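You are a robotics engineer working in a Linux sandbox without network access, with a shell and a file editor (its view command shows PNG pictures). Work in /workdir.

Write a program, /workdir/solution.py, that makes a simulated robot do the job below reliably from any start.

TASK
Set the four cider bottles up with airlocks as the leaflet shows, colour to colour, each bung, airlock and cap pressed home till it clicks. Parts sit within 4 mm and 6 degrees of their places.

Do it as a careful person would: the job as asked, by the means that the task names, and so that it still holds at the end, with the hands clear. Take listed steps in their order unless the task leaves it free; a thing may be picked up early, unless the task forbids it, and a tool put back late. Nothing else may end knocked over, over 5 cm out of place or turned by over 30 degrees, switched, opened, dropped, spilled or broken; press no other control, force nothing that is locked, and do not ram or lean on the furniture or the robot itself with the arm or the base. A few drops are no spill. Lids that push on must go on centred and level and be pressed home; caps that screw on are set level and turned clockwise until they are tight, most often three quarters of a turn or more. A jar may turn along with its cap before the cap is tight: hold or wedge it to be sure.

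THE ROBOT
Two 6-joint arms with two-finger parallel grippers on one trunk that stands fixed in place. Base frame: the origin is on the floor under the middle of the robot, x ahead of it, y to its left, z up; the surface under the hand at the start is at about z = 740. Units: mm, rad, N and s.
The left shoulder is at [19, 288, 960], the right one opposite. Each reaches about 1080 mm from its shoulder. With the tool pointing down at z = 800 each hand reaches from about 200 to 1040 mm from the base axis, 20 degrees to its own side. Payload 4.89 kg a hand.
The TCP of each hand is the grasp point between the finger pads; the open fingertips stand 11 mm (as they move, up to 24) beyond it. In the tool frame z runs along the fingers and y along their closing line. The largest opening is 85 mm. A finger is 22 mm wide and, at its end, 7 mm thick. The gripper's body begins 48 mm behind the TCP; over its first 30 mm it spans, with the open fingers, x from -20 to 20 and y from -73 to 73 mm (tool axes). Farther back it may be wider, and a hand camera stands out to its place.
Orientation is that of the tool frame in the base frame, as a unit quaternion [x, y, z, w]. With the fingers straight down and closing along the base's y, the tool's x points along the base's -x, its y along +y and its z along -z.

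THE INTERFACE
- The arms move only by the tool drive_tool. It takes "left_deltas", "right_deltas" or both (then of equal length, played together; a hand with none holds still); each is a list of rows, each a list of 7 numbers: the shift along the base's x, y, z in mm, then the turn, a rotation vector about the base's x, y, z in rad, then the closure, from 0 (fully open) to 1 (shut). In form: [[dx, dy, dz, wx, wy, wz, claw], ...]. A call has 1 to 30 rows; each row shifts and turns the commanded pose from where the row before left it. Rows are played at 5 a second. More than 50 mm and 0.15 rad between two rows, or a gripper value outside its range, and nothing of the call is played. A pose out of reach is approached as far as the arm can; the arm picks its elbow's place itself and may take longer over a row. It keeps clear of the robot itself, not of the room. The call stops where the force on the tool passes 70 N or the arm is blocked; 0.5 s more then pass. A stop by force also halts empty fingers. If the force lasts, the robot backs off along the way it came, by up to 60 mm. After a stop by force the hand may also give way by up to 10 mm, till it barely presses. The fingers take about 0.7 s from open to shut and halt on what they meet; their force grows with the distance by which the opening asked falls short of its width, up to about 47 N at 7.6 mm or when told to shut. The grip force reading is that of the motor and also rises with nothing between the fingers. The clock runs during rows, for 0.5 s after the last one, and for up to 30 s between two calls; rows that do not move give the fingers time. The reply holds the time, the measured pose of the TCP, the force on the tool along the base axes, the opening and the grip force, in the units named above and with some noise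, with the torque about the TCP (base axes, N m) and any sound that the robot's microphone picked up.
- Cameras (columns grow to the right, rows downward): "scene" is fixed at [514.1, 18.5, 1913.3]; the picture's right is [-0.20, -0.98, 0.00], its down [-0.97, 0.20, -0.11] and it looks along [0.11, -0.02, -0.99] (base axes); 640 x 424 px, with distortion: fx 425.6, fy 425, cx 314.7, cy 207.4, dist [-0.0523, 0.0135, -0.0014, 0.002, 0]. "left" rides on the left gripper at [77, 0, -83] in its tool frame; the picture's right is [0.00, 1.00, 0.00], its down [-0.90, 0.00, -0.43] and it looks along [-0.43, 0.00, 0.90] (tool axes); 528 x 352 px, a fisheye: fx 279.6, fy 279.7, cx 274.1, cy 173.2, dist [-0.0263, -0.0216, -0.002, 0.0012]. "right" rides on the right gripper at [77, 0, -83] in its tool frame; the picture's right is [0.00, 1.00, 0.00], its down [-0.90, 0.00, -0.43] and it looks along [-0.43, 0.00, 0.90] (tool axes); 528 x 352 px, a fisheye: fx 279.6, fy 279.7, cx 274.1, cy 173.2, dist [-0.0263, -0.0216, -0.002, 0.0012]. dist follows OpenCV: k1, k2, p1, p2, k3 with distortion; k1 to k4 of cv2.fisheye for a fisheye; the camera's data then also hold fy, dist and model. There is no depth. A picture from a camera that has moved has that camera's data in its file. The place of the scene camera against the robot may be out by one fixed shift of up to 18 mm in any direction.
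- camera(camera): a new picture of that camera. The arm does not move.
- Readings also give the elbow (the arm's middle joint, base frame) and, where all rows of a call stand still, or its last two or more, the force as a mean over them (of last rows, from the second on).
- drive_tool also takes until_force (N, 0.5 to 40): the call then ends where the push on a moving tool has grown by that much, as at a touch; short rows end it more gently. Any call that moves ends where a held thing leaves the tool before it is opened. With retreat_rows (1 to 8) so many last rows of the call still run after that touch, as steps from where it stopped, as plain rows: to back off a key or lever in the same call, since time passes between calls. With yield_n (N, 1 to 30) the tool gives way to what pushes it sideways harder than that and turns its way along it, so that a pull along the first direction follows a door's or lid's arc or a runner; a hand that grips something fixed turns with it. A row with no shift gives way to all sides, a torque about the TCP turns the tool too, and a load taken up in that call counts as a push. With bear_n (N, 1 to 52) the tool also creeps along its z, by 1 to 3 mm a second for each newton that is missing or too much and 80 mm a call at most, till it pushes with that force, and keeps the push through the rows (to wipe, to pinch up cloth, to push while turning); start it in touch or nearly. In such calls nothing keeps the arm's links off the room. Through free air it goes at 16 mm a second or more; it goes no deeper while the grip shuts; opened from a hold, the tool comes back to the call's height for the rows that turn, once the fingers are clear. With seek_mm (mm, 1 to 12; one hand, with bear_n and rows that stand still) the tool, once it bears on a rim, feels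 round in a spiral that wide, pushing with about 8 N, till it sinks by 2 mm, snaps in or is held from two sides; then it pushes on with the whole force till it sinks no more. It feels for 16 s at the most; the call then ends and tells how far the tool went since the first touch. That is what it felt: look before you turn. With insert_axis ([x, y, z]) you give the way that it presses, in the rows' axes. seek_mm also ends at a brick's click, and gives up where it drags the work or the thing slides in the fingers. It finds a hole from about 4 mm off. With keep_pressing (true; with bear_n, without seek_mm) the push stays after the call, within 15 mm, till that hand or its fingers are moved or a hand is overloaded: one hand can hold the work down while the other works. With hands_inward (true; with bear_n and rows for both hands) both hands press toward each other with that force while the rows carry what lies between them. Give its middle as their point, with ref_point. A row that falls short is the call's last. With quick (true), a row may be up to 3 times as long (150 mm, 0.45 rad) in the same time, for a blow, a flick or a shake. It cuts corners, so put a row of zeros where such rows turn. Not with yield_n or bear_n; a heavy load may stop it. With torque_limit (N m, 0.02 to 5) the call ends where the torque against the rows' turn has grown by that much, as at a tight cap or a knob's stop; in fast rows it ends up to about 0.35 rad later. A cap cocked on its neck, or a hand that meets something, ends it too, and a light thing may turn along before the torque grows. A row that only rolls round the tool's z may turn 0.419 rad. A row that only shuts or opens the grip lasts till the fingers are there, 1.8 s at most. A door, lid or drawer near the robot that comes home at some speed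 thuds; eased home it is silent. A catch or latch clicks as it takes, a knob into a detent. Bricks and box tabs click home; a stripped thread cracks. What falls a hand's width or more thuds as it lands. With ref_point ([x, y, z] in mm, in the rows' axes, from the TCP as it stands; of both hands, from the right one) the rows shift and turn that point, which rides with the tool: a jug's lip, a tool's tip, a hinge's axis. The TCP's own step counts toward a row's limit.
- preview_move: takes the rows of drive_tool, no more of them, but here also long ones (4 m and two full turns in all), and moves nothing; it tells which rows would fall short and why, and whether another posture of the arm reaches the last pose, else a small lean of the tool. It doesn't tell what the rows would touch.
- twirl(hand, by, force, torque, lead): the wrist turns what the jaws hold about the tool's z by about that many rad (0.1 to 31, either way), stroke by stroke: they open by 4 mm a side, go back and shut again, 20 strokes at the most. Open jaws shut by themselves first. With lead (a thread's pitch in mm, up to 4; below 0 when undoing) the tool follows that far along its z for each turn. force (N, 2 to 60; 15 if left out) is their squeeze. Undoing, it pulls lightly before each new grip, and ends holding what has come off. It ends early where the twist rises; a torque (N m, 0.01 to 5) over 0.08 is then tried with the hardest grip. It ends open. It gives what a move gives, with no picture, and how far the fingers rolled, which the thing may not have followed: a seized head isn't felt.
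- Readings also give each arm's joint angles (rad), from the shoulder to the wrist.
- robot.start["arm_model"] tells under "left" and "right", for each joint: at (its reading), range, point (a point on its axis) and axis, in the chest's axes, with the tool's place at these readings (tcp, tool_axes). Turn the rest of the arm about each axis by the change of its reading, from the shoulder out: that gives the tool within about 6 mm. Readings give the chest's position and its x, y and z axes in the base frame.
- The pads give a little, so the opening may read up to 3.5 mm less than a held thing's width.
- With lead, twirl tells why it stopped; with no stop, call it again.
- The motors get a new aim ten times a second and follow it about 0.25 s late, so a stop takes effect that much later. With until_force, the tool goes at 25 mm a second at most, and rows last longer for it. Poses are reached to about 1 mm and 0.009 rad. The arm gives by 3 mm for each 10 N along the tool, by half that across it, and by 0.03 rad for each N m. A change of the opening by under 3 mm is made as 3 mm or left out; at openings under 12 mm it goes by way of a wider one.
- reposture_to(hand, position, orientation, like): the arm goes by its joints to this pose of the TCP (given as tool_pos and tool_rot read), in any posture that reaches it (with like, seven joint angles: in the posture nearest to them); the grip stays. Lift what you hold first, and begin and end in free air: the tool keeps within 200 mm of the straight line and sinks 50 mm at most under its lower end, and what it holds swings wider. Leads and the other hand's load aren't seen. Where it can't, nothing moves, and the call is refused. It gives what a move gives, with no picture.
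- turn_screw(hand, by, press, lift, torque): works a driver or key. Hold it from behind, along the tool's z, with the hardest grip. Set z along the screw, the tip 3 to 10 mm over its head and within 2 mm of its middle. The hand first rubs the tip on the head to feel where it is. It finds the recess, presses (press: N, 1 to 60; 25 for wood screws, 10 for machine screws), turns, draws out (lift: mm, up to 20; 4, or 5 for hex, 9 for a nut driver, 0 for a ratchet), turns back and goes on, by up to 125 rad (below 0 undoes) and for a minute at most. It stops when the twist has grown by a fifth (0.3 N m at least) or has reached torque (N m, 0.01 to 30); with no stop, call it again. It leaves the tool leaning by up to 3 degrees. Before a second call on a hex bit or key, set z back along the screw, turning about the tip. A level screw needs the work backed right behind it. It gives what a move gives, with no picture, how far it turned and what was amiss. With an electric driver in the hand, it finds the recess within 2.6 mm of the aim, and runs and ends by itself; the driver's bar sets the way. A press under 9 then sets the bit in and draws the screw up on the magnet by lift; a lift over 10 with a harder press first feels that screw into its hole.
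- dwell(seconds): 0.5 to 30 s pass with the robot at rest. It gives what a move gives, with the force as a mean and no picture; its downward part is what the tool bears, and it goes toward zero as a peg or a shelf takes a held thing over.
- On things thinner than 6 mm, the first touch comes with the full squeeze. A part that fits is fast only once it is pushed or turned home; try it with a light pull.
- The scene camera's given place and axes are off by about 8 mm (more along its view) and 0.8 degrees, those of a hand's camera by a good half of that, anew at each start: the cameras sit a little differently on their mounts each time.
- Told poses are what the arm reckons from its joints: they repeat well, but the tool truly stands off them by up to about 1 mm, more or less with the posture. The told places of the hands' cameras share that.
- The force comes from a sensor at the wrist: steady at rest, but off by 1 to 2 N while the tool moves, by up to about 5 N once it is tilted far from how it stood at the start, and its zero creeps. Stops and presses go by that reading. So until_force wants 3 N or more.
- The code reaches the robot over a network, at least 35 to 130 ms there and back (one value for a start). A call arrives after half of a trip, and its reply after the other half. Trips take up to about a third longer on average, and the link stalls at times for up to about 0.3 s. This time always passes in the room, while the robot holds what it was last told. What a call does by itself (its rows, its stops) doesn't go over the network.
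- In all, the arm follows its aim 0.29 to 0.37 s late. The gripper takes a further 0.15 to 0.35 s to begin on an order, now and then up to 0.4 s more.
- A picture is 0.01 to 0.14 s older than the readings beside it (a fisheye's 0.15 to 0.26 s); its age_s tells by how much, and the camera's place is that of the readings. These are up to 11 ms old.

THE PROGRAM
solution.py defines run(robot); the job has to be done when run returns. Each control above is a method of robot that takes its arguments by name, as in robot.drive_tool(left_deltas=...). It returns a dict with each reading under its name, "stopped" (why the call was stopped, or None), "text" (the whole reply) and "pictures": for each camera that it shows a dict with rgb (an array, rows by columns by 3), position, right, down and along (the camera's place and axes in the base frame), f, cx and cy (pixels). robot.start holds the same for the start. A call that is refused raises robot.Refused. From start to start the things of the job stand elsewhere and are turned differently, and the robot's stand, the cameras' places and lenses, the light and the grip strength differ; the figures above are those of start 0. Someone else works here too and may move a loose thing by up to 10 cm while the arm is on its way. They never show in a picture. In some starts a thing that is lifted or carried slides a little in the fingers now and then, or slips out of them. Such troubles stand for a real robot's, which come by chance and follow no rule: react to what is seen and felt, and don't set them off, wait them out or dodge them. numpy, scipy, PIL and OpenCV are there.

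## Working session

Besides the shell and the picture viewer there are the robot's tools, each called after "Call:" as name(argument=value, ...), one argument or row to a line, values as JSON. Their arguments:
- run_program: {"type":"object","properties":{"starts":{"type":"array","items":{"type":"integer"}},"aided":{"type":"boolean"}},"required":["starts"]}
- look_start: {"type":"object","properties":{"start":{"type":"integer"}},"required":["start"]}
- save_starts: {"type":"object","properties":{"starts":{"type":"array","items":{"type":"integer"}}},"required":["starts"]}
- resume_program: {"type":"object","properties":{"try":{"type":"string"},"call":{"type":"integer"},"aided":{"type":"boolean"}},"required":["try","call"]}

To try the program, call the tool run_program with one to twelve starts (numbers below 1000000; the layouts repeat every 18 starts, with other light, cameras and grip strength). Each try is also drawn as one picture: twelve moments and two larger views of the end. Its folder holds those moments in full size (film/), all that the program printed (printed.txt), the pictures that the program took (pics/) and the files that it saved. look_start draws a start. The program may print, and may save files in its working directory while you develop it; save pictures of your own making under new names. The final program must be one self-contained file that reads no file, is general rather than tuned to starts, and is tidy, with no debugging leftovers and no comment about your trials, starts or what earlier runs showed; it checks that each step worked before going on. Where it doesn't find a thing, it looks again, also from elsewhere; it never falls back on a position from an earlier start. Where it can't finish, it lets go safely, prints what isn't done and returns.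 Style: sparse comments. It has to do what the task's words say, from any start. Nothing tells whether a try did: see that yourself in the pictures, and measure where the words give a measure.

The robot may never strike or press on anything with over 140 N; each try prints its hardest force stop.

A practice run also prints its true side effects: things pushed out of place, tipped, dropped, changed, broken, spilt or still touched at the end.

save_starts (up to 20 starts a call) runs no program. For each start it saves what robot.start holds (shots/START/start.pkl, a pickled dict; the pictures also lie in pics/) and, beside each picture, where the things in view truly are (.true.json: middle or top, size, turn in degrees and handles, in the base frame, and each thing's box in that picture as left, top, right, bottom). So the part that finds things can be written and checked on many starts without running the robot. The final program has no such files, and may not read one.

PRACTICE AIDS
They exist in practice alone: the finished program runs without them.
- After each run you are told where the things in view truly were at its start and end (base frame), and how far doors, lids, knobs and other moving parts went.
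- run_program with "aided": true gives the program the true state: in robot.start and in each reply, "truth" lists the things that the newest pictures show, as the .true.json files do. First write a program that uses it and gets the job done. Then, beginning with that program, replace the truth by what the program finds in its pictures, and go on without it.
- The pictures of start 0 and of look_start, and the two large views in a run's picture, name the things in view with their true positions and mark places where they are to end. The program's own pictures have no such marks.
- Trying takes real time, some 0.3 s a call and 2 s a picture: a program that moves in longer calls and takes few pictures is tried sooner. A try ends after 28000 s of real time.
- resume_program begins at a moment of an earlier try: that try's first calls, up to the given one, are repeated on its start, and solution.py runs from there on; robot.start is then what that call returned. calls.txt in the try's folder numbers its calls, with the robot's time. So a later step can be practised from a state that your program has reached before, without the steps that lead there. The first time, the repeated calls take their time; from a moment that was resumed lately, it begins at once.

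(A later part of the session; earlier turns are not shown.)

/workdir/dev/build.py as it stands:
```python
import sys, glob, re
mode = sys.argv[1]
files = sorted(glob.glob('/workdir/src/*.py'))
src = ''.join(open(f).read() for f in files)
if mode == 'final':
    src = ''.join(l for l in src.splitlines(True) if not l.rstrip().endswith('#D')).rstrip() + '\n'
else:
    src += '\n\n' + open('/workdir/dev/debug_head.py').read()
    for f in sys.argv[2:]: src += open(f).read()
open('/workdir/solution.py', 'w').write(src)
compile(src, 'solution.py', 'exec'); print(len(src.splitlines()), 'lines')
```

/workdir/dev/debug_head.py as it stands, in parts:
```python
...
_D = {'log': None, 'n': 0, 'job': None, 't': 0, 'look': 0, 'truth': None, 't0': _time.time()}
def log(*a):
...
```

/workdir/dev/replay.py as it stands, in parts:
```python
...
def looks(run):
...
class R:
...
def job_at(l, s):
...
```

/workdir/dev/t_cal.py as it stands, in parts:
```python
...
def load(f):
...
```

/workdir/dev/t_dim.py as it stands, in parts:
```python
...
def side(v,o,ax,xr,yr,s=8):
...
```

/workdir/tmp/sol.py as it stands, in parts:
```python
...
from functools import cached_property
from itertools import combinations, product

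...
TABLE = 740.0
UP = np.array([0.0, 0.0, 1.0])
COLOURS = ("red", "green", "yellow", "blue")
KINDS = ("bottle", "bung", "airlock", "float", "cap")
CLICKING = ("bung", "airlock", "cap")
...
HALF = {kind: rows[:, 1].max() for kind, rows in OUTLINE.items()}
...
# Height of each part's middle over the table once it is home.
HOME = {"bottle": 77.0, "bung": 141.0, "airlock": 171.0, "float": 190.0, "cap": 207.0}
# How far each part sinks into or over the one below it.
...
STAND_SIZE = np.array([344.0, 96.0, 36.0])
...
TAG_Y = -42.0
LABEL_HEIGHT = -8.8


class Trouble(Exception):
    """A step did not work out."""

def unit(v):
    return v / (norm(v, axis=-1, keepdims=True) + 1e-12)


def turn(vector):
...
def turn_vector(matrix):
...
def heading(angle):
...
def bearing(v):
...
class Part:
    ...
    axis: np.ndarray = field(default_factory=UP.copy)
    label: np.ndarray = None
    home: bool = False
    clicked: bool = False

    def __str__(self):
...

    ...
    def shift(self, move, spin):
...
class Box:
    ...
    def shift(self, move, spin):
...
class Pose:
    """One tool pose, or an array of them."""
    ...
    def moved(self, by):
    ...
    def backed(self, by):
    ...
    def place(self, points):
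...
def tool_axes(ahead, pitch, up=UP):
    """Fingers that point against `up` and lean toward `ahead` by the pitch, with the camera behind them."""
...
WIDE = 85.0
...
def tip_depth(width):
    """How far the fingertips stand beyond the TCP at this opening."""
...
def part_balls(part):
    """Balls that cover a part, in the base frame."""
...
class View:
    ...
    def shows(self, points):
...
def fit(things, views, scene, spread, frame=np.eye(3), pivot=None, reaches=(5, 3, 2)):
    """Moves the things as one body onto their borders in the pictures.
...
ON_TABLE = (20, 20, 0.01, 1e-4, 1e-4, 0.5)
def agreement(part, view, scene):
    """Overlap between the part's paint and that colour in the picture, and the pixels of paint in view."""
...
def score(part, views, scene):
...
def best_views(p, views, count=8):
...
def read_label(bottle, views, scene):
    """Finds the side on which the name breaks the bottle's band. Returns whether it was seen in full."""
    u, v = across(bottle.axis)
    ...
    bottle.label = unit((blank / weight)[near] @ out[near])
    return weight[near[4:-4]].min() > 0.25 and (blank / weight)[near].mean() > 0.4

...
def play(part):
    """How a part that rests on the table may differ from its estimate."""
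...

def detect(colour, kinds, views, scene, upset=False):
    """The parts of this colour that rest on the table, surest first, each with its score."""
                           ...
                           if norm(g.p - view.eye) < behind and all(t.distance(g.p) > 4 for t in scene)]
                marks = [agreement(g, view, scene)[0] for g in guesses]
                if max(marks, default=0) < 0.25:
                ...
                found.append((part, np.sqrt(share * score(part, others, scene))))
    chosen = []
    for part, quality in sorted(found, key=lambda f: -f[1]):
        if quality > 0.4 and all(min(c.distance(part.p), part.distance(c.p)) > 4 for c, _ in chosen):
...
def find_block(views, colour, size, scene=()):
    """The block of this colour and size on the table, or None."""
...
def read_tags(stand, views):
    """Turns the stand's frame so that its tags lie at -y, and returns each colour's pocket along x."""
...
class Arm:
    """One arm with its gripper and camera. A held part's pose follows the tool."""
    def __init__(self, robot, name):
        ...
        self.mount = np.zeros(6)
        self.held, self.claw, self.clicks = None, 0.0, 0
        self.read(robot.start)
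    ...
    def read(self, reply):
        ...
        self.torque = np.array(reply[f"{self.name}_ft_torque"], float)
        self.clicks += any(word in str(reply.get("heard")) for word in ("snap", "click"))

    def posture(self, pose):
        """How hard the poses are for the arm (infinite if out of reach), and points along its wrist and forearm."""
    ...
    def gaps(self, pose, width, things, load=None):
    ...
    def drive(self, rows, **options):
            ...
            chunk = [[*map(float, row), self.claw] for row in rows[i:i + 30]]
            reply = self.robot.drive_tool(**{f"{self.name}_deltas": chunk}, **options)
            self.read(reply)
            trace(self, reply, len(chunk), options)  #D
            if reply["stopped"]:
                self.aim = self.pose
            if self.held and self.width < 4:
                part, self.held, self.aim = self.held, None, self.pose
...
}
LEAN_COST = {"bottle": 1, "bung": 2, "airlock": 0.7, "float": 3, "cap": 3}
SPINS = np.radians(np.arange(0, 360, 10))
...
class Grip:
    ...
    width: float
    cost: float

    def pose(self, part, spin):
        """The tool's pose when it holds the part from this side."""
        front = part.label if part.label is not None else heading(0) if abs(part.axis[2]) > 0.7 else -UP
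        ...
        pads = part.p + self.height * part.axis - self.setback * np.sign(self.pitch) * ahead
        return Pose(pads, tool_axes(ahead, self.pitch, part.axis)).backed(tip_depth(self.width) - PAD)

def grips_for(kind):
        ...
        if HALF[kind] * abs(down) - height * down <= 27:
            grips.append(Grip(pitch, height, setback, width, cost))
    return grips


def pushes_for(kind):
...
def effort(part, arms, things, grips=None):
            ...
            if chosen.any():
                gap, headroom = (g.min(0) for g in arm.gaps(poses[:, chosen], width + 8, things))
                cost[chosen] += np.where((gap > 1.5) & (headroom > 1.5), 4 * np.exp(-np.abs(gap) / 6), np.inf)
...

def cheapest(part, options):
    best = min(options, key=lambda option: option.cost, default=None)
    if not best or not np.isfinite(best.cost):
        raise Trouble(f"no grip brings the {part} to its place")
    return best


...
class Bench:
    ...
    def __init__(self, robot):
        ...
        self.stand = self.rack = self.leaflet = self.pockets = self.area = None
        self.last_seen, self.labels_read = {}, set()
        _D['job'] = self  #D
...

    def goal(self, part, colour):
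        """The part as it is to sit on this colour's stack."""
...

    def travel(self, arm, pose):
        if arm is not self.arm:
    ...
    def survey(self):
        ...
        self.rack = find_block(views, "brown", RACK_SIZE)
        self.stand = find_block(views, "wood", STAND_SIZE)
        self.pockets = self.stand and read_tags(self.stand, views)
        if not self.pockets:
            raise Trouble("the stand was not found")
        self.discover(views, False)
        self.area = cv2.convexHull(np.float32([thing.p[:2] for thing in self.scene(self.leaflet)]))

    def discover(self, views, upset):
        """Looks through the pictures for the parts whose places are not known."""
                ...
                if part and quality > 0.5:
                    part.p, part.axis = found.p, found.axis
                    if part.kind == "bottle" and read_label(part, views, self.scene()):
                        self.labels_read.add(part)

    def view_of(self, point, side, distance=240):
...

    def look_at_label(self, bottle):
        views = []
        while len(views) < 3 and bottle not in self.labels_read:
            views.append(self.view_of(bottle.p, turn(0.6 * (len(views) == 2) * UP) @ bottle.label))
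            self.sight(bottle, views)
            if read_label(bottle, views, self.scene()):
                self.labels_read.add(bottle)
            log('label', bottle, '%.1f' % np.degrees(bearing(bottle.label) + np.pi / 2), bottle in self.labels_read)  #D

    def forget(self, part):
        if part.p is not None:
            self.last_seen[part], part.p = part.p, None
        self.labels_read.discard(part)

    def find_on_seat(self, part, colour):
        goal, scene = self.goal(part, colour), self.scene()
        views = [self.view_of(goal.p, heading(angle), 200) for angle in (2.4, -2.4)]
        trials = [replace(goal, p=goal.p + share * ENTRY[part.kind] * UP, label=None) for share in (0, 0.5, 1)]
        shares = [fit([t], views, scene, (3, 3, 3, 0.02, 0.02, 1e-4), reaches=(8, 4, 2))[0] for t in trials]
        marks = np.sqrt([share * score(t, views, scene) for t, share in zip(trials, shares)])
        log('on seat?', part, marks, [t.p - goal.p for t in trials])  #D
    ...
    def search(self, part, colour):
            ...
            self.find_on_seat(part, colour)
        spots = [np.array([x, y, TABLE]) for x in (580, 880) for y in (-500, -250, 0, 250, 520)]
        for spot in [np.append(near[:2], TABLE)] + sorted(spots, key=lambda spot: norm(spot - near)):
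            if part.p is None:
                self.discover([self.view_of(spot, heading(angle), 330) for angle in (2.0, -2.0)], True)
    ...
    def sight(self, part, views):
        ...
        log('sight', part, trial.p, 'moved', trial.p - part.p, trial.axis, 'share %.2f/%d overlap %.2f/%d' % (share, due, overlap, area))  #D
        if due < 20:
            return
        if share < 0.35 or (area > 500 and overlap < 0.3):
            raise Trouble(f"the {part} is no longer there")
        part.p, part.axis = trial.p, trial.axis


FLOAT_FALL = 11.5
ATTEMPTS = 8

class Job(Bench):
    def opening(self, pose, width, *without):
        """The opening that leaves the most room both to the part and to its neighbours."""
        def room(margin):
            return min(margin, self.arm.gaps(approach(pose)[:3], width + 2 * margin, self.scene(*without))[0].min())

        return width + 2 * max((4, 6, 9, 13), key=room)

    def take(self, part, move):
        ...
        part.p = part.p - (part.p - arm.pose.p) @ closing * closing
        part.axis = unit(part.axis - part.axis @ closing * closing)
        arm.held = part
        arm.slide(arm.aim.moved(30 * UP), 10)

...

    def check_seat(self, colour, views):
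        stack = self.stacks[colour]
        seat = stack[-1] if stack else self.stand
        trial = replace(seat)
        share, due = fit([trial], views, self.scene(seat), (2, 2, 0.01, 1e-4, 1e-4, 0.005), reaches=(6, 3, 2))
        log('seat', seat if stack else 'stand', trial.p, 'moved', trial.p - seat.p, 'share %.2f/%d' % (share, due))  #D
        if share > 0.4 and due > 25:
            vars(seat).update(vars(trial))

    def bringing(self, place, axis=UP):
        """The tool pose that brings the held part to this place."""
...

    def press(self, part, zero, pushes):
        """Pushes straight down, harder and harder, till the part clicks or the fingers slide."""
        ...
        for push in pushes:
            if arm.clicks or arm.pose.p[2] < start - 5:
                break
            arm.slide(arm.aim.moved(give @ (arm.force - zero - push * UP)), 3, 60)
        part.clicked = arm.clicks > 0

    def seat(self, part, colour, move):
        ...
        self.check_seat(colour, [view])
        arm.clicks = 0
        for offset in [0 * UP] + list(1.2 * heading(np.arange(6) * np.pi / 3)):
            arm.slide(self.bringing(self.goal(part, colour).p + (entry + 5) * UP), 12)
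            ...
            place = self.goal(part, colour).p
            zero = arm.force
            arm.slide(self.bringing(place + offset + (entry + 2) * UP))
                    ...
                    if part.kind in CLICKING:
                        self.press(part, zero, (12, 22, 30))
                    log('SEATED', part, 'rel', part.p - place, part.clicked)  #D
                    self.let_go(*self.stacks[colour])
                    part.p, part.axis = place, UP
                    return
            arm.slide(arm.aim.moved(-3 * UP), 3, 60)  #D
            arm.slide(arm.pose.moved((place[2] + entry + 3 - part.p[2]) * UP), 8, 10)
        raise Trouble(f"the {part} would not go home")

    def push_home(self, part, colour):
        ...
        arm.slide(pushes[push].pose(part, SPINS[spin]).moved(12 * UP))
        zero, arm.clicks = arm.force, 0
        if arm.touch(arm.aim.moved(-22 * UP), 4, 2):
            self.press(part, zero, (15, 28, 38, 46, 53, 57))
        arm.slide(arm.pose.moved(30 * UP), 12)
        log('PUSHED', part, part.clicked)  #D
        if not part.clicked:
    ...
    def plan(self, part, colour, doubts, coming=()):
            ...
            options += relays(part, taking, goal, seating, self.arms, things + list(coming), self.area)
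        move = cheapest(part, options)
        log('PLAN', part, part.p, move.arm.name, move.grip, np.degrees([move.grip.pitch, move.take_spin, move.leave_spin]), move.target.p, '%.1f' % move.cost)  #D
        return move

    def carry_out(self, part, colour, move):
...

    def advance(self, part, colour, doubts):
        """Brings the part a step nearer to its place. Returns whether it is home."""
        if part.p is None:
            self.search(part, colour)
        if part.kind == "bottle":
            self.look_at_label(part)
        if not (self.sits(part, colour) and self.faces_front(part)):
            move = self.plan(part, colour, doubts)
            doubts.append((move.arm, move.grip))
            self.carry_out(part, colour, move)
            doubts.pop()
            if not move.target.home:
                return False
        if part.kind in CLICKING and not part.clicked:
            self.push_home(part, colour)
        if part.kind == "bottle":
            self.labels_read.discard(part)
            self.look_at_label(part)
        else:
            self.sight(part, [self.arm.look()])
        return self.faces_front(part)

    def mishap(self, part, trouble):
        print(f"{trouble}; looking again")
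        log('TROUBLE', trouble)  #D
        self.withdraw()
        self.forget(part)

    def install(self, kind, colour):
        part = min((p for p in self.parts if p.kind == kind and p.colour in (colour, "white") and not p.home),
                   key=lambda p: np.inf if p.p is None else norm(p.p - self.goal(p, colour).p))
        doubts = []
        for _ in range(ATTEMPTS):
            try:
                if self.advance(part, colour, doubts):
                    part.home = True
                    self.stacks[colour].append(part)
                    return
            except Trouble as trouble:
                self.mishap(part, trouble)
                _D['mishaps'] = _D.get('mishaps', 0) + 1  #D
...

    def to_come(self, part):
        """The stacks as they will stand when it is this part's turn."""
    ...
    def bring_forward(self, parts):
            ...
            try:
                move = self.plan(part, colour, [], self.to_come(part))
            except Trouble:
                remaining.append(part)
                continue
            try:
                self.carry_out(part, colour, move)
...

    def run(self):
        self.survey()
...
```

```bash
cd /workdir && cat > dev/ed.py <<'EOF'
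import glob
def sub(old, new, count=1):
    hits = [f for f in sorted(glob.glob('/workdir/src/*.py')) if old in open(f).read()]
    n = sum(open(f).read().count(old) for f in hits)
    assert n == count, (n, old[:70])
    for f in hits:
        s = open(f).read(); open(f, 'w').write(s.replace(old, new))
def between(start, end, new):
    hits = [f for f in sorted(glob.glob('/workdir/src/*.py')) if start in open(f).read()]
    assert len(hits) == 1, (hits, start)
    s = open(hits[0]).read(); assert s.count(start) == 1, start
    i = s.index(start); j = s.index(end, i + 1) if end else len(s)
    open(hits[0], 'w').write(s[:i] + new + s[j:])
EOF
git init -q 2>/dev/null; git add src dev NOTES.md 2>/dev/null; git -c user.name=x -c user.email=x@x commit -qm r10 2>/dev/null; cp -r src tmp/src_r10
cd dev && python - <<'EOF'
from ed import *
sub('"cap": 207.0', '"cap": 208.0')
sub('''    label: np.ndarray = None
    home''', '''    label: np.ndarray = None
    clarity: float = 0.0
    views: tuple = ()
    home''')
sub('LABEL_HEIGHT = -8.8\n', 'LABEL_HEIGHT = -8.8\nLEGIBLE = 0.25\n')
sub('''band. Returns whether it was seen in full."""''', '''band, and how clearly all of it shows."""''')
sub('''    return weight[near[4:-4]].min() > 0.25 and (blank / weight)[near].mean() > 0.4''',
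    '''    bottle.clarity = weight[near[4:-4]].min() * ((blank / weight)[near].mean() > 0.41)''')
between('''                marks = [agreement(g, view, scene)[0] for g in guesses]''', '''    chosen = []
    for part, quality''', '''                for _, alike in groupby(guesses, key=lambda guess: round(guess.axis[2])):
                    mark, part = max(((agreement(g, view, scene)[0], g) for g in alike), key=lambda pair: pair[0])
                    if mark > 0.25 and fit([part], [view], scene, ON_TABLE, reaches=(7, 4, 3))[0] > 0.3:
                        found.append((part, settle(part, views, scene)))
''')
sub('''def detect(colour''', '''def settle(part, views, scene):
    """Fits a resting part to all pictures that show it. Returns how well it explains them."""
    views = best_views(part.p, views)
    if not views:
        return 0.0
    if part.kind == "bottle":
        read_label(part, views, scene)
    share = fit([part], views, scene, play(part), reaches=(4, 3, 2))[0]
    usual = part.kind == "airlock" or part.axis[2] > 0.98
    return np.sqrt(share * score(part, views, scene)) * (1 if usual else 0.95)


def detect(colour''')
sub('import combinations, product', 'import combinations, groupby, product')
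# arm
sub('''            reply = self.robot.drive_tool(**{f"{self.name}_deltas": chunk}, **options)
''', '''            try:
                reply = self.robot.drive_tool(**{f"{self.name}_deltas": chunk}, **options)
            except self.robot.Refused as refusal:
                self.aim = self.pose
                raise Trouble(f"a move was refused: {refusal}") from None
''')
# plan
sub('''    cost: float

    def pose(self''', '''    cost: float
    roll: float = 0.0

    def pose(self''')
sub('''        return Pose(pads, tool_axes(ahead, self.pitch, part.axis)).backed(tip_depth(self.width) - PAD)''',
'''        axes = tool_axes(ahead, self.pitch, part.axis) @ turn(self.roll * UP)
        return Pose(pads, axes).backed(tip_depth(self.width) - PAD)''')
sub('''            grips.append(Grip(pitch, height, setback, width, cost))
''', '''            grips.append(Grip(pitch, height, setback, width, cost))
    if kind == "airlock":  # by its two ends, for when it lies along something
        grips += [Grip(np.pi / 2, 0, 0, 2 * HALF[kind], 2, roll) for roll in (-np.pi / 2, np.pi / 2)]
''')
sub('arm.gaps(poses[:, chosen], width + 8, things)', 'arm.gaps(poses[:, chosen], min(width + 8, WIDE), things)')
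sub('LEAN_COST = {"bottle": 1,', 'LEAN_COST = {"bottle": 2,')
sub('''    if not best or not np.isfinite(best.cost):
        raise Trouble(f"no grip brings the {part} to its place")
    return best
''', '''    return best if best and np.isfinite(best.cost) else None
''')
sub('def cheapest(part, options)', 'def cheapest(options)')
# bench
sub('self.last_seen, self.labels_read = {}, set()', 'self.last_seen = {}')
between('    def goal(self', '    def travel(self, arm', '''    def seat_of(self, colour):
        """What the next part goes on."""
        return next((part for part in self.stacks[colour][::-1] if part.kind != "float"), self.stand)

    def goal(self, part, colour):
        """The part as it is to sit on this colour's stack. A label not yet read goes to the robot's side."""
        seat, label = self.seat_of(colour), None
        if seat is self.stand:
            below = seat.p + self.pockets[colour] * seat.axes[:, 0]
        else:
            below = seat.p + HALF[seat.kind] * seat.axis
        if part.kind == "bottle":
            front = -self.stand.axes[:, 1]
            label = front if part.clarity >= LEGIBLE or front[0] < 0 else -front
        return replace(part, p=np.append(below[:2], TABLE + HOME[part.kind]), axis=UP, label=label, home=True)

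''')
sub('''        self.stand = find_block(views, "wood", STAND_SIZE)
        self.pockets = self.stand and read_tags(self.stand, views)
        if not self.pockets:
            raise Trouble("the stand was not found")
''', '''        if not self.place_stand(views):
            self.search_stand()
''')
sub('''    def discover(self, views, upset):''', '''    def place_stand(self, views):
        """Finds the stand in the pictures; what is on it goes along. Returns whether it was there."""
        mounted = [part for stack in self.stacks.values() for part in stack]
        stand = find_block(views, "wood", STAND_SIZE, mounted)
        pockets = stand and read_tags(stand, views)
        log('stand', stand and stand.p, pockets)  #D
        if pockets:
            for part in mounted:
                change = stand.axes @ self.stand.axes.T
                part.shift(stand.p + change @ (part.p - self.stand.p) - part.p, turn_vector(change))
            self.stand, self.pockets = stand, pockets
        return bool(pockets)

    def search_stand(self):
        for spot in self.spots_near(self.stand.p if self.stand else np.array([750, 0, TABLE])):
            if self.place_stand([self.view_of(spot, heading(angle), 330) for angle in (1.4, np.pi, -1.4)]):
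                return
        raise Trouble("the stand was not found")

    @staticmethod
    def spots_near(point):
        spots = [np.array([x, y, TABLE]) for x in (580, 880) for y in (-500, -250, 0, 250, 520)]
        return [np.append(point[:2], TABLE)] + sorted(spots, key=lambda spot: norm(spot - point))

    def discover(self, views, upset):''')
sub('''                    part.p, part.axis = found.p, found.axis
                    if part.kind == "bottle" and read_label(part, views, self.scene()):
                        self.labels_read.add(part)
''', '''                    part.p, part.axis, part.views = found.p, found.axis, tuple(views)
                    if part.kind == "bottle":
                        read_label(part, views, self.scene())
''')
between('    def look_at_label', '    def find_on_seat', '''    def look_at_label(self, bottle):
        """Reads the label anew. A poor reading does not displace a better one that was carried along."""
        for _ in range(2):
            bottle.views += (self.view_of(bottle.p, bottle.label),)
            self.sight(bottle, best_views(bottle.p, bottle.views[:-1], 3) + [bottle.views[-1]])
            trial = replace(bottle)
            read_label(trial, bottle.views, self.scene(bottle))
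            log('label', bottle, '%.1f %.2f' % (np.degrees(bearing(bottle.label)), bottle.clarity), '-> %.1f %.2f' % (np.degrees(bearing(trial.label)), trial.clarity))  #D
            confirmed = trial.label @ bottle.label > 0.97
            if trial.clarity >= min(bottle.clarity, LEGIBLE):
                bottle.label, bottle.clarity = trial.label, trial.clarity
            if confirmed or trial.clarity >= LEGIBLE:
                return

    def forget(self, part):
        if part.p is not None:
            self.last_seen[part] = part.p
        part.p, part.clarity, part.views = None, 0.0, ()

''')
sub('''        spots = [np.array([x, y, TABLE]) for x in (580, 880) for y in (-500, -250, 0, 250, 520)]
        for spot in [np.append(near[:2], TABLE)] + sorted(spots, key=lambda spot: norm(spot - near)):
''', '''        for spot in self.spots_near(near):
''')
sub('''        if due < 20:
            return
        if share < 0.35 or (area > 500 and overlap < 0.3):
            raise Trouble(f"the {part} is no longer there")
        part.p, part.axis = trial.p, trial.axis
''', '''        if (due >= 20 and share < min(0.35, due / 200)) or (area > 500 and overlap < 0.3):
            raise Trouble(f"the {part} is no longer there")
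        if due >= 20 and share > 0.45:
            part.p, part.axis = trial.p, trial.axis
''')
# work
sub('''        def room(margin):
            return min(margin, self.arm.gaps(approach(pose)[:3], width + 2 * margin, self.scene(*without))[0].min())

        return width + 2 * max((4, 6, 9, 13), key=room)
''', '''        def room(opening):
            return min((opening - width) / 2, self.arm.gaps(approach(pose)[:3], opening, self.scene(*without))[0].min())

        return max(np.minimum(width + np.array([8, 12, 18, 26]), WIDE), key=room)
''')
sub('''        part.axis = unit(part.axis - part.axis @ closing * closing)
        arm.held = part
''', '''        if not move.grip.roll:
            part.axis = unit(part.axis - part.axis @ closing * closing)
        arm.held, part.views = part, ()
''')
between('    def check_seat', '    def bringing', '''    def check_seat(self, colour, views):
        seat = self.seat_of(colour)
        if seat is not self.stand:
            trial = replace(seat)
            share, due = fit([trial], views, self.scene(seat), (2, 2, 0.01, 1e-4, 1e-4, 0.005), reaches=(6, 3, 2))
            log('seat', seat, trial.p, 'moved', trial.p - seat.p, 'share %.2f/%d' % (share, due))  #D
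            if share > 0.4 and due > 25:
                seat.p = trial.p

''')
sub('''    def press(self, part, zero, pushes):''', '''    def press(self, zero, pushes):''')
sub('''            arm.slide(arm.aim.moved(give @ (arm.force - zero - push * UP)), 3, 60)
        part.clicked = arm.clicks > 0
''', '''            arm.slide(arm.aim.moved(give @ (arm.force - zero - push * UP)), 3, 60)
''')
sub('self.press(part, zero,', 'self.press(zero,', 2)
sub('''                    log('SEATED', part, 'rel', part.p - place, part.clicked)  #D
                    self.let_go(*self.stacks[colour])
                    part.p, part.axis = place, UP
''', '''                    log('SEATED', part, 'rel', part.p - place, arm.clicks)  #D
                    self.let_go(*self.stacks[colour])
                    part.p, part.axis, part.clicked = place, UP, arm.clicks > 0
''')
sub('''            arm.slide(arm.aim.moved(-3 * UP), 3, 60)  #D
''', '')
sub('''        raise Trouble(f"the {part} would not go home")''', '''        raise Misfit(f"the {part} would not go home")''')
sub('''

def unit(v):''', '''

class Misfit(Trouble):
    """A part did not find its seat."""


def unit(v):''')
sub('''        arm.slide(arm.pose.moved(30 * UP), 12)
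        log('PUSHED\'''', '''        with suppress(Trouble):  # the robot may take the push for a hold, and stop as it ends
            arm.slide(arm.pose.moved(30 * UP), 12)
        part.clicked = arm.clicks > 0
        log('PUSHED\'''')
sub('''        move = cheapest(part, options)
        log('PLAN', part, part.p, move.arm.name, move.grip, np.degrees([move.grip.pitch, move.take_spin, move.leave_spin]), move.target.p, '%.1f' % move.cost)  #D
        return move
''', '''        log_plan(part, cheapest(options))  #D
        return cheapest(options)
''')
between('    def advance(self', '    def to_come', '''    def advance(self, part, colour, doubts):
        """Brings the part a step nearer to its place. Returns whether there is any more to try."""
        if part.p is None:
            self.search(part, colour)
        if part.kind == "bottle" and part.clarity < LEGIBLE:
            self.look_at_label(part)
        if not (self.sits(part, colour) and self.faces_front(part)):
            move = self.plan(part, colour, doubts)
            if not move:
                return False
            doubts.append((move.arm, move.grip))
            self.carry_out(part, colour, move)
            doubts.pop()
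            if not move.target.home:
                return True
        if part.kind in CLICKING and not part.clicked:
            self.push_home(part, colour)
        if part.kind == "bottle":
            self.look_at_label(part)
            part.clarity = max(part.clarity, LEGIBLE)
        else:
            self.sight(part, [self.arm.look()])
        part.home = self.sits(part, colour) and self.faces_front(part)
        return not part.home

    def mishap(self, part, trouble):
        print(f"{trouble}; looking again")
        log('TROUBLE', trouble)  #D
        self.withdraw()
        if isinstance(trouble, Misfit) and part.kind == "bottle":
            with suppress(Trouble):
                self.search_stand()
        self.forget(part)
        _D['mishaps'] = _D.get('mishaps', 0) + 1  #D
        if _D['mishaps'] > 9: raise trouble  #D

    def install(self, kind, colour):
        part = min((p for p in self.parts if p.kind == kind and p.colour in (colour, "white") and not p.home),
                   key=lambda p: np.inf if p.p is None else norm(p.p - self.goal(p, colour).p))
        doubts = []
        for _ in range(ATTEMPTS):
            try:
                if not self.advance(part, colour, doubts):
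                    break
            except Trouble as trouble:
                self.mishap(part, trouble)
        if part.home:
            self.stacks[colour].append(part)

''')
sub('''            try:
                move = self.plan(part, colour, [], self.to_come(part))
            except Trouble:
                remaining.append(part)
''', '''            move = self.plan(part, colour, [], self.to_come(part))
            if not move:
                remaining.append(part)
''')
between('    def run(self):', None, '''    def is_shut_in(self, part):
        fixtures = [thing for thing in self.scene() if isinstance(thing, Box)]
        now, later = (effort(part, self.arms, fixtures + more).min() for more in ([], self.to_come(part)))
        return later > min(now, 20) + 3

    def work(self):
        self.survey()
        shut_in = [part for part in self.parts if part.kind != "bottle" and part.p is not None and self.is_shut_in(part)]
        for kind, colour in product(KINDS, 2 * COLOURS):
            if len(self.stacks[colour]) == KINDS.index(kind):
                shut_in = self.bring_forward(shut_in) if kind == "bottle" else []
                self.install(kind, colour)

    def finish(self):
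        if self.arm.held:
            self.withdraw()
        with suppress(Trouble):
            self.travel(self.arm, self.arm.rest)
        missing = [f"{colour} {kind}" for colour in COLOURS for kind in KINDS[len(self.stacks[colour]):]]
        print(f"Not done: {', '.join(missing)}." if missing else "All four bottles are set up.")


def run(robot):
    job = Job(robot)
    try:
        job.work()
    except Trouble as trouble:
        print(f"Giving up: {trouble}.")
    finally:
        job.finish()
''')
EOF
cat >> debug_head.py <<'EOF'
def log_plan(part, move):
    if not move: return log('PLAN', part, part.p, 'NONE')
    g = move.grip
    log('PLAN', part, part.p.round(), move.arm.name, 'h%.0f w%.0f' % (g.height, g.width), np.degrees([g.pitch, move.take_spin, move.leave_spin]), move.target.p.round(), 'home' if move.target.home else 'stop', '%.1f' % move.cost)
EOF
cat > t_plan.py <<'EOF'
from replay import *
from sol import _D if False else None
EOF
cat > t_plan.py <<'EOF'
from replay import *
sol.log = lambda *a: None
def dry(j):
    out = []
    sol.log_plan = lambda part, m: out.append(f'{part.colour[0]}{part.kind[:3]}:' + ('NONE%s' % part.p.round() if not m else '%s%+.0f%s(%.1f)%s' % (m.arm.name[0], np.degrees(m.grip.pitch), 'E' if m.grip.roll else '', m.cost, '' if m.target.home else '>')))
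    for a in j.arms:
        a.pose = a.aim = a.rest
        def follow(way, leeway=4, a=a, **o):
            pose = way[-1]
            if a.held:
                ch = pose.axes @ a.pose.axes.T; a.held.shift(pose.p + ch @ (a.held.p - a.pose.p) - a.held.p, turn_vector(ch))
            a.pose = a.aim = pose
        a.follow = follow
        a.grip = lambda w, a=a: setattr(a, 'width', w)
        a.look = lambda: None
    def take(part, m):
        pose = m.grip.pose(part, m.take_spin); j.travel(m.arm, pose.moved(30 * UP).backed(45)); m.arm.slide(pose); m.arm.width = m.grip.width; m.arm.held = part; m.arm.slide(pose.moved(30 * UP))
    def seat(part, colour, m):
        pose = m.grip.pose(m.target, m.leave_spin); j.travel(m.arm, pose.moved(30 * UP).backed(45)); m.arm.slide(pose); j.let_go(); part.p = j.goal(part, colour).p; part.clicked = True
    def set_down(stop, grip, spin):
        pose = grip.pose(stop, spin); j.travel(j.arm, pose.moved(30 * UP)); j.arm.slide(pose); j.let_go()
    def label(b):
        j.view_of(b.p, b.label)
        if b.p[0] < 900: b.clarity = 1
    j.take, j.seat, j.set_down, j.look_at_label = take, seat, set_down, label
    j.sight = lambda *a, **k: True
    j.mishap = lambda part, t: out.append('!' + str(t)[-12:])
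    j.survey = lambda: None
    t0 = time.time(); j.work()
    return '%.0fs %s ' % (time.time() - t0, [len(s) for s in j.stacks.values()]) + ' '.join(o for o in out if '+0(0.' not in o and '15(0.' not in o)
def from_world(s):
    leaf, st, rk, tags, parts = pickle.load(open(f'/workdir/tmp/world_{s}.pkl', 'rb'))
    r = R(); r.start = pickle.load(open(f'/workdir/shots/{s}/start.pkl', 'rb')); j = Job(r)
    j.leaflet, j.stand, j.rack, j.pockets = leaf, st, rk, tags
    j.parts = [Part(p.kind, p.colour, p.p, p.axis, p.label if p.label is None or np.ndim(p.label) else heading(p.label), 1.0) for p in parts]
    j.area = cv2.convexHull(np.float32([p.p[:2] for p in parts + [st, rk]]))
    return j
if __name__ == '__main__':
    for a in sys.argv[1:]:
        if '_' in a:
            L = looks(a); j = job_at(next(l for l in L.values() if l['state']['area'] is not None), int(a.split('start')[1]))
        else: j = from_world(int(a))
        print(a, dry(j), flush=True)
EOF
(python t_plan.py 12 1 5 > ../tmp/o1.txt 2>&1 & sleep 2; python t_plan.py 14 9 16 > ../tmp/o2.txt 2>&1; wait); cat ../tmp/o1.txt ../tmp/o2.txt
```

```text
12 146s [5, 5, 5, 5] rcap:l+15(7.1)> bair:l+90E(14.0)> rair:r+60(1.9) gair:r+105(7.7)> gair:l+30(1.1) yair:r+60(5.8) bair:r+30(1.1) wflo:l+15(1.4) gcap:r+15(1.3)
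1 71s [5, 5, 5, 5] rbot:l+45(6.7) gbot:l-45(8.0) !no clear way gbot:l+45(8.6) !no clear way gbot:l+60(8.8) !no clear way gbot:l-45(9.0) !no clear way gbot:l-60(9.3) !no clear way gbot:l+45(9.6) !no clear way gbot:l+60(9.8) !no clear way gbot:l-45(10.0) !no clear way ybot:l+15(1.2) gbot:l+45(6.8) rbun:l+45(2.8) gbun:l+30(1.4) rair:r-45(1.5) gair:r+45(1.4) yair:r+120(8.8)> yair:l+45(1.5) bair:r-60(2.8)
5 73s [5, 5, 5, 5] ybot:r+30(1.9) bbot:l+30(1.6) rair:r-120(8.2)> rair:r+30(1.1) gair:r+60(4.0) yair:r+45(1.7) bair:r+45(1.8)
14 84s [5, 5, 5, 5] rair:r+60(2.3) gair:r-90(9.8)> gair:l+30(1.2) yair:r+45(1.6) bair:r+30(1.2)
9 37s [5, 5, 5, 5] rair:l-45(2.2) gair:r+30(1.1) yair:r+45(1.9) wflo:l+15(2.7) gcap:r+15(1.2)
16 44s [5, 5, 5, 5] !no clear way ybot:l-15(1.1) rair:r+45(1.4) gair:r+45(1.8) yair:r+30(1.3) bair:r+30(1.7) rcap:l-15(1.4) bcap:r+0(1.0)
```

```bash
cd /workdir/dev && cat > ../tmp/t_route.py <<'EOF'
import sys; sys.path.insert(0,'/workdir/dev')
from t_plan import *
orig=Arm.route
cnt=[0]
def route(self, goal, things):
    try: return orig(self, goal, things)
    except Trouble:
        cnt[0]+=1
        s=self.aim
        print('FAIL', self.name, 'held', self.held, 'from', s.p, s.axes[:,2], s.axes[:,0], 'to', goal.p, goal.axes[:,2], goal.axes[:,0], self.posture(s)[0], self.posture(goal)[0], self.gaps(s,self.width,things), self.gaps(goal,self.width,things))
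        for P in (s,goal):
            print('  up:', [('%.1f'%self.posture(P.moved(d*UP))[0], '%.0f'%min(self.gaps(P.moved(d*UP),self.width,things))) for d in range(0,240,30)])
        if cnt[0]>=2: raise SystemExit
        raise
Arm.route=route
dry(from_world(int(sys.argv[1])))
EOF
python ../tmp/t_route.py 1; python ../tmp/t_route.py 16; python - <<'EOF'
import pickle,numpy as np
s=pickle.load(open('/workdir/shots/1/start.pkl','rb')); print(np.round(s['arm_model']['left']['range'],2).tolist())
EOF
```

```text
FAIL left held green bottle from [1089.39  237.81  901.99] [ 0.58 -0.4  -0.71] [ 0.58 -0.4   0.71] to [ 838.12 -105.09  945.81] [ 0.67  0.23 -0.71] [0.67 0.23 0.71] 1.8518638205031057 0.6953174910068998 (np.float64(77.20878223008407), np.float64(138.00020886599054)) (np.float64(64.19888086783294), np.float64(181.81980515339467))
  up: [('1.9', '77'), ('inf', '100'), ('inf', '100'), ('inf', '100'), ('inf', '100'), ('inf', '100'), ('inf', '100'), ('inf', '100')]
  up: [('0.7', '64'), ('0.7', '86'), ('0.7', '100'), ('0.8', '100'), ('0.9', '100'), ('1.1', '100'), ('1.5', '100'), ('inf', '100')]
FAIL left held None from [1057.46  260.01  910.88] [ 0.58 -0.4  -0.71] [ 0.58 -0.4   0.71] to [1063.27  255.98  933.81] [ 0.58 -0.4  -0.71] [-0.58  0.4  -0.71] 0.9682532554850057 0.5174261758845871 (np.float64(38.663699529779684), np.float64(149.8338865665022)) (np.float64(50.89200627244949), np.float64(172.11891119463746))
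  up: [('1.0', '39'), ('1.0', '60'), ('1.0', '100'), ('1.1', '100'), ('1.2', '100'), ('1.4', '100'), ('1.8', '100'), ('inf', '100')]
  up: [('0.5', '51'), ('0.6', '78'), ('0.7', '100'), ('0.8', '100'), ('1.1', '100'), ('inf', '100'), ('inf', '100'), ('inf', '100')]
FAIL left held yellow bottle from [985.23 400.35 902.99] [ 0.25  0.07 -0.97] [-0.93 -0.28 -0.26] to [736.95  69.9  958.45] [-0.09 -0.24 -0.97] [ 0.33  0.91 -0.26] 0.16276615456180948 0.21372784934930764 (np.float64(100.0), np.float64(138.00073602941518)) (np.float64(66.26401539748825), np.float64(193.466662183008))
  up: [('0.2', '100'), ('0.2', '100'), ('0.3', '100'), ('0.6', '100'), ('1.0', '100'), ('inf', '100'), ('inf', '100'), ('inf', '100')]
  up: [('0.2', '66'), ('0.2', '100'), ('0.2', '100'), ('0.2', '100'), ('0.2', '100'), ('0.2', '100'), ('0.3', '100'), ('0.4', '100')]
[[-2.97, 2.97], [-1.66, 1.95], [0.0, 0.0], [0.03, 2.86], [-1.15, 4.76], [-2.97, 2.97], [-3.05, 3.05]]
```

```bash
cd /workdir/dev && python - <<'EOF'
from ed import *
between('    def route(self', '    def travel(self, goal', '''    def route(self, goal, things):
        """The lowest clear way to the goal: up, across and down. If need be, the hand draws in to turn."""
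        load = None
        if self.held:
            load = part_balls(self.held)
            load[:, :3] = (load[:, :3] - self.pose.p) @ self.pose.axes

        def least_gap(way):
            return np.min(self.gaps(way, self.width, things, load))

        def clear(way, gap):
            return np.isfinite(self.posture(way)[0][:-1]).all() and least_gap(way) > gap

        def drawn_in(pose, by=0, to=np.inf):
            inward = (self.base - pose.p) * [1, 1, 0]
            return pose.moved(max(by, norm(inward) - to) * unit(inward))

        def exits(pose, level):
            tops = [drawn_in(pose, by).moved(max(0, level - pose.p[2]) * UP) for by in (0, 35, 110)]
            return [top for top in tops if clear(between(pose, top, 10), min(least_gap(pose) - 1.5, 4))]

        start = self.aim
        for span, level in product((np.inf, 560), np.arange(min(start.p[2], goal.p[2]), TABLE + 480, 20)):
            for a, d, laps in product(exits(start, level), exits(goal, level), (0, 1, -1)):
                b, c = drawn_in(a, to=span), drawn_in(d, to=span)
                if all(clear(leg, 14) for leg in (between(a, b, 12), between(b, c, 12, laps), between(c, d, 12))):
                    return (between(start, a, 25), between(a, b, 42), between(b, c, 42, laps), between(c, d, 42),
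                            between(d, goal, 20))
        raise Trouble(f"the {self.name} arm finds no clear way")

''')
EOF
(python ../tmp/t_route.py 1 > ../tmp/o1.txt 2>&1 & sleep 2; python ../tmp/t_route.py 16; wait); cat ../tmp/o1.txt
```

```text
(no output)
```

```bash
cd /workdir/dev && python - <<'EOF'
from ed import *
sub('''    home: bool = False
    clicked: bool = False
''', '''    home: bool = False
''')
sub('self.held, self.claw, self.clicks = None, 0.0, 0', 'self.held, self.claw, self.clicked = None, 0.0, False')
sub('self.clicks += any(', 'self.clicked |= any(')
sub('if arm.clicks or arm.pose', 'if arm.clicked or arm.pose')
sub('''        arm.clicks = 0
''', '')
sub("part.p - place, arm.clicks)", "part.p - place, arm.clicked)")
sub('part.p, part.axis, part.clicked = place, UP, arm.clicks > 0', 'part.p, part.axis = place, UP')
sub('zero, arm.clicks = arm.force, 0', 'zero = arm.force')
sub('''        part.clicked = arm.clicks > 0
        log('PUSHED', part, part.clicked)  #D
        if not part.clicked:''', '''        log('PUSHED', part, arm.clicked)  #D
        if not arm.clicked:''')
sub('''        for _ in range(2):
            views.append(arm.look())
            self.sight(part, views)''', '''        for _ in range(1 if part.kind == "float" else 2):  # a float fades in the hand's shadow
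            views.append(arm.look())
            self.sight(part, views)''')
between('    def advance(self', '    def mishap', '''    def advance(self, part, colour, doubts):
        """Brings the part a step nearer to its place. Returns whether there is more to try."""
        clicked = part.kind in CLICKING and any(arm.clicked for arm in self.arms)
        if clicked:
            part.p, part.axis, part.home = self.goal(part, colour).p, UP, True
            with suppress(Trouble):
                self.sight(part, [self.arm.look()])
            return False
        if part.p is None:
            self.search(part, colour)
        if part.kind == "bottle" and part.clarity < LEGIBLE:
            self.look_at_label(part)
        if not (self.sits(part, colour) and self.faces_front(part)):
            move = self.plan(part, colour, doubts)
            if not move:
                return False
            doubts.append((move.arm, move.grip))
            self.carry_out(part, colour, move)
            doubts.pop()
            if not move.target.home or part.kind in CLICKING:
                return True
        if part.kind in CLICKING:
            self.push_home(part, colour)
            return True
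        if part.kind == "bottle":
            self.look_at_label(part)
            part.clarity = max(part.clarity, LEGIBLE)
        else:
            self.sight(part, [self.arm.look()])
        part.home = self.sits(part, colour) and self.faces_front(part)
        return not part.home

''')
sub('''        doubts = []
        for _ in''', '''        doubts = []
        for arm in self.arms:
            arm.clicked = False
        for _ in''')
sub('ATTEMPTS = 8', 'ATTEMPTS = 10')
EOF
sed -i 's/part.clicked = True/m.arm.clicked = True/' t_plan.py && python t_plan.py 9 && cd .. && python dev/build.py dev
```

```text
9 41s [5, 5, 5, 5] rair:l-45(2.2) gair:r+30(1.1) yair:r+45(1.9) wflo:l+15(2.7) gcap:r+15(1.2)
1510 lines
```

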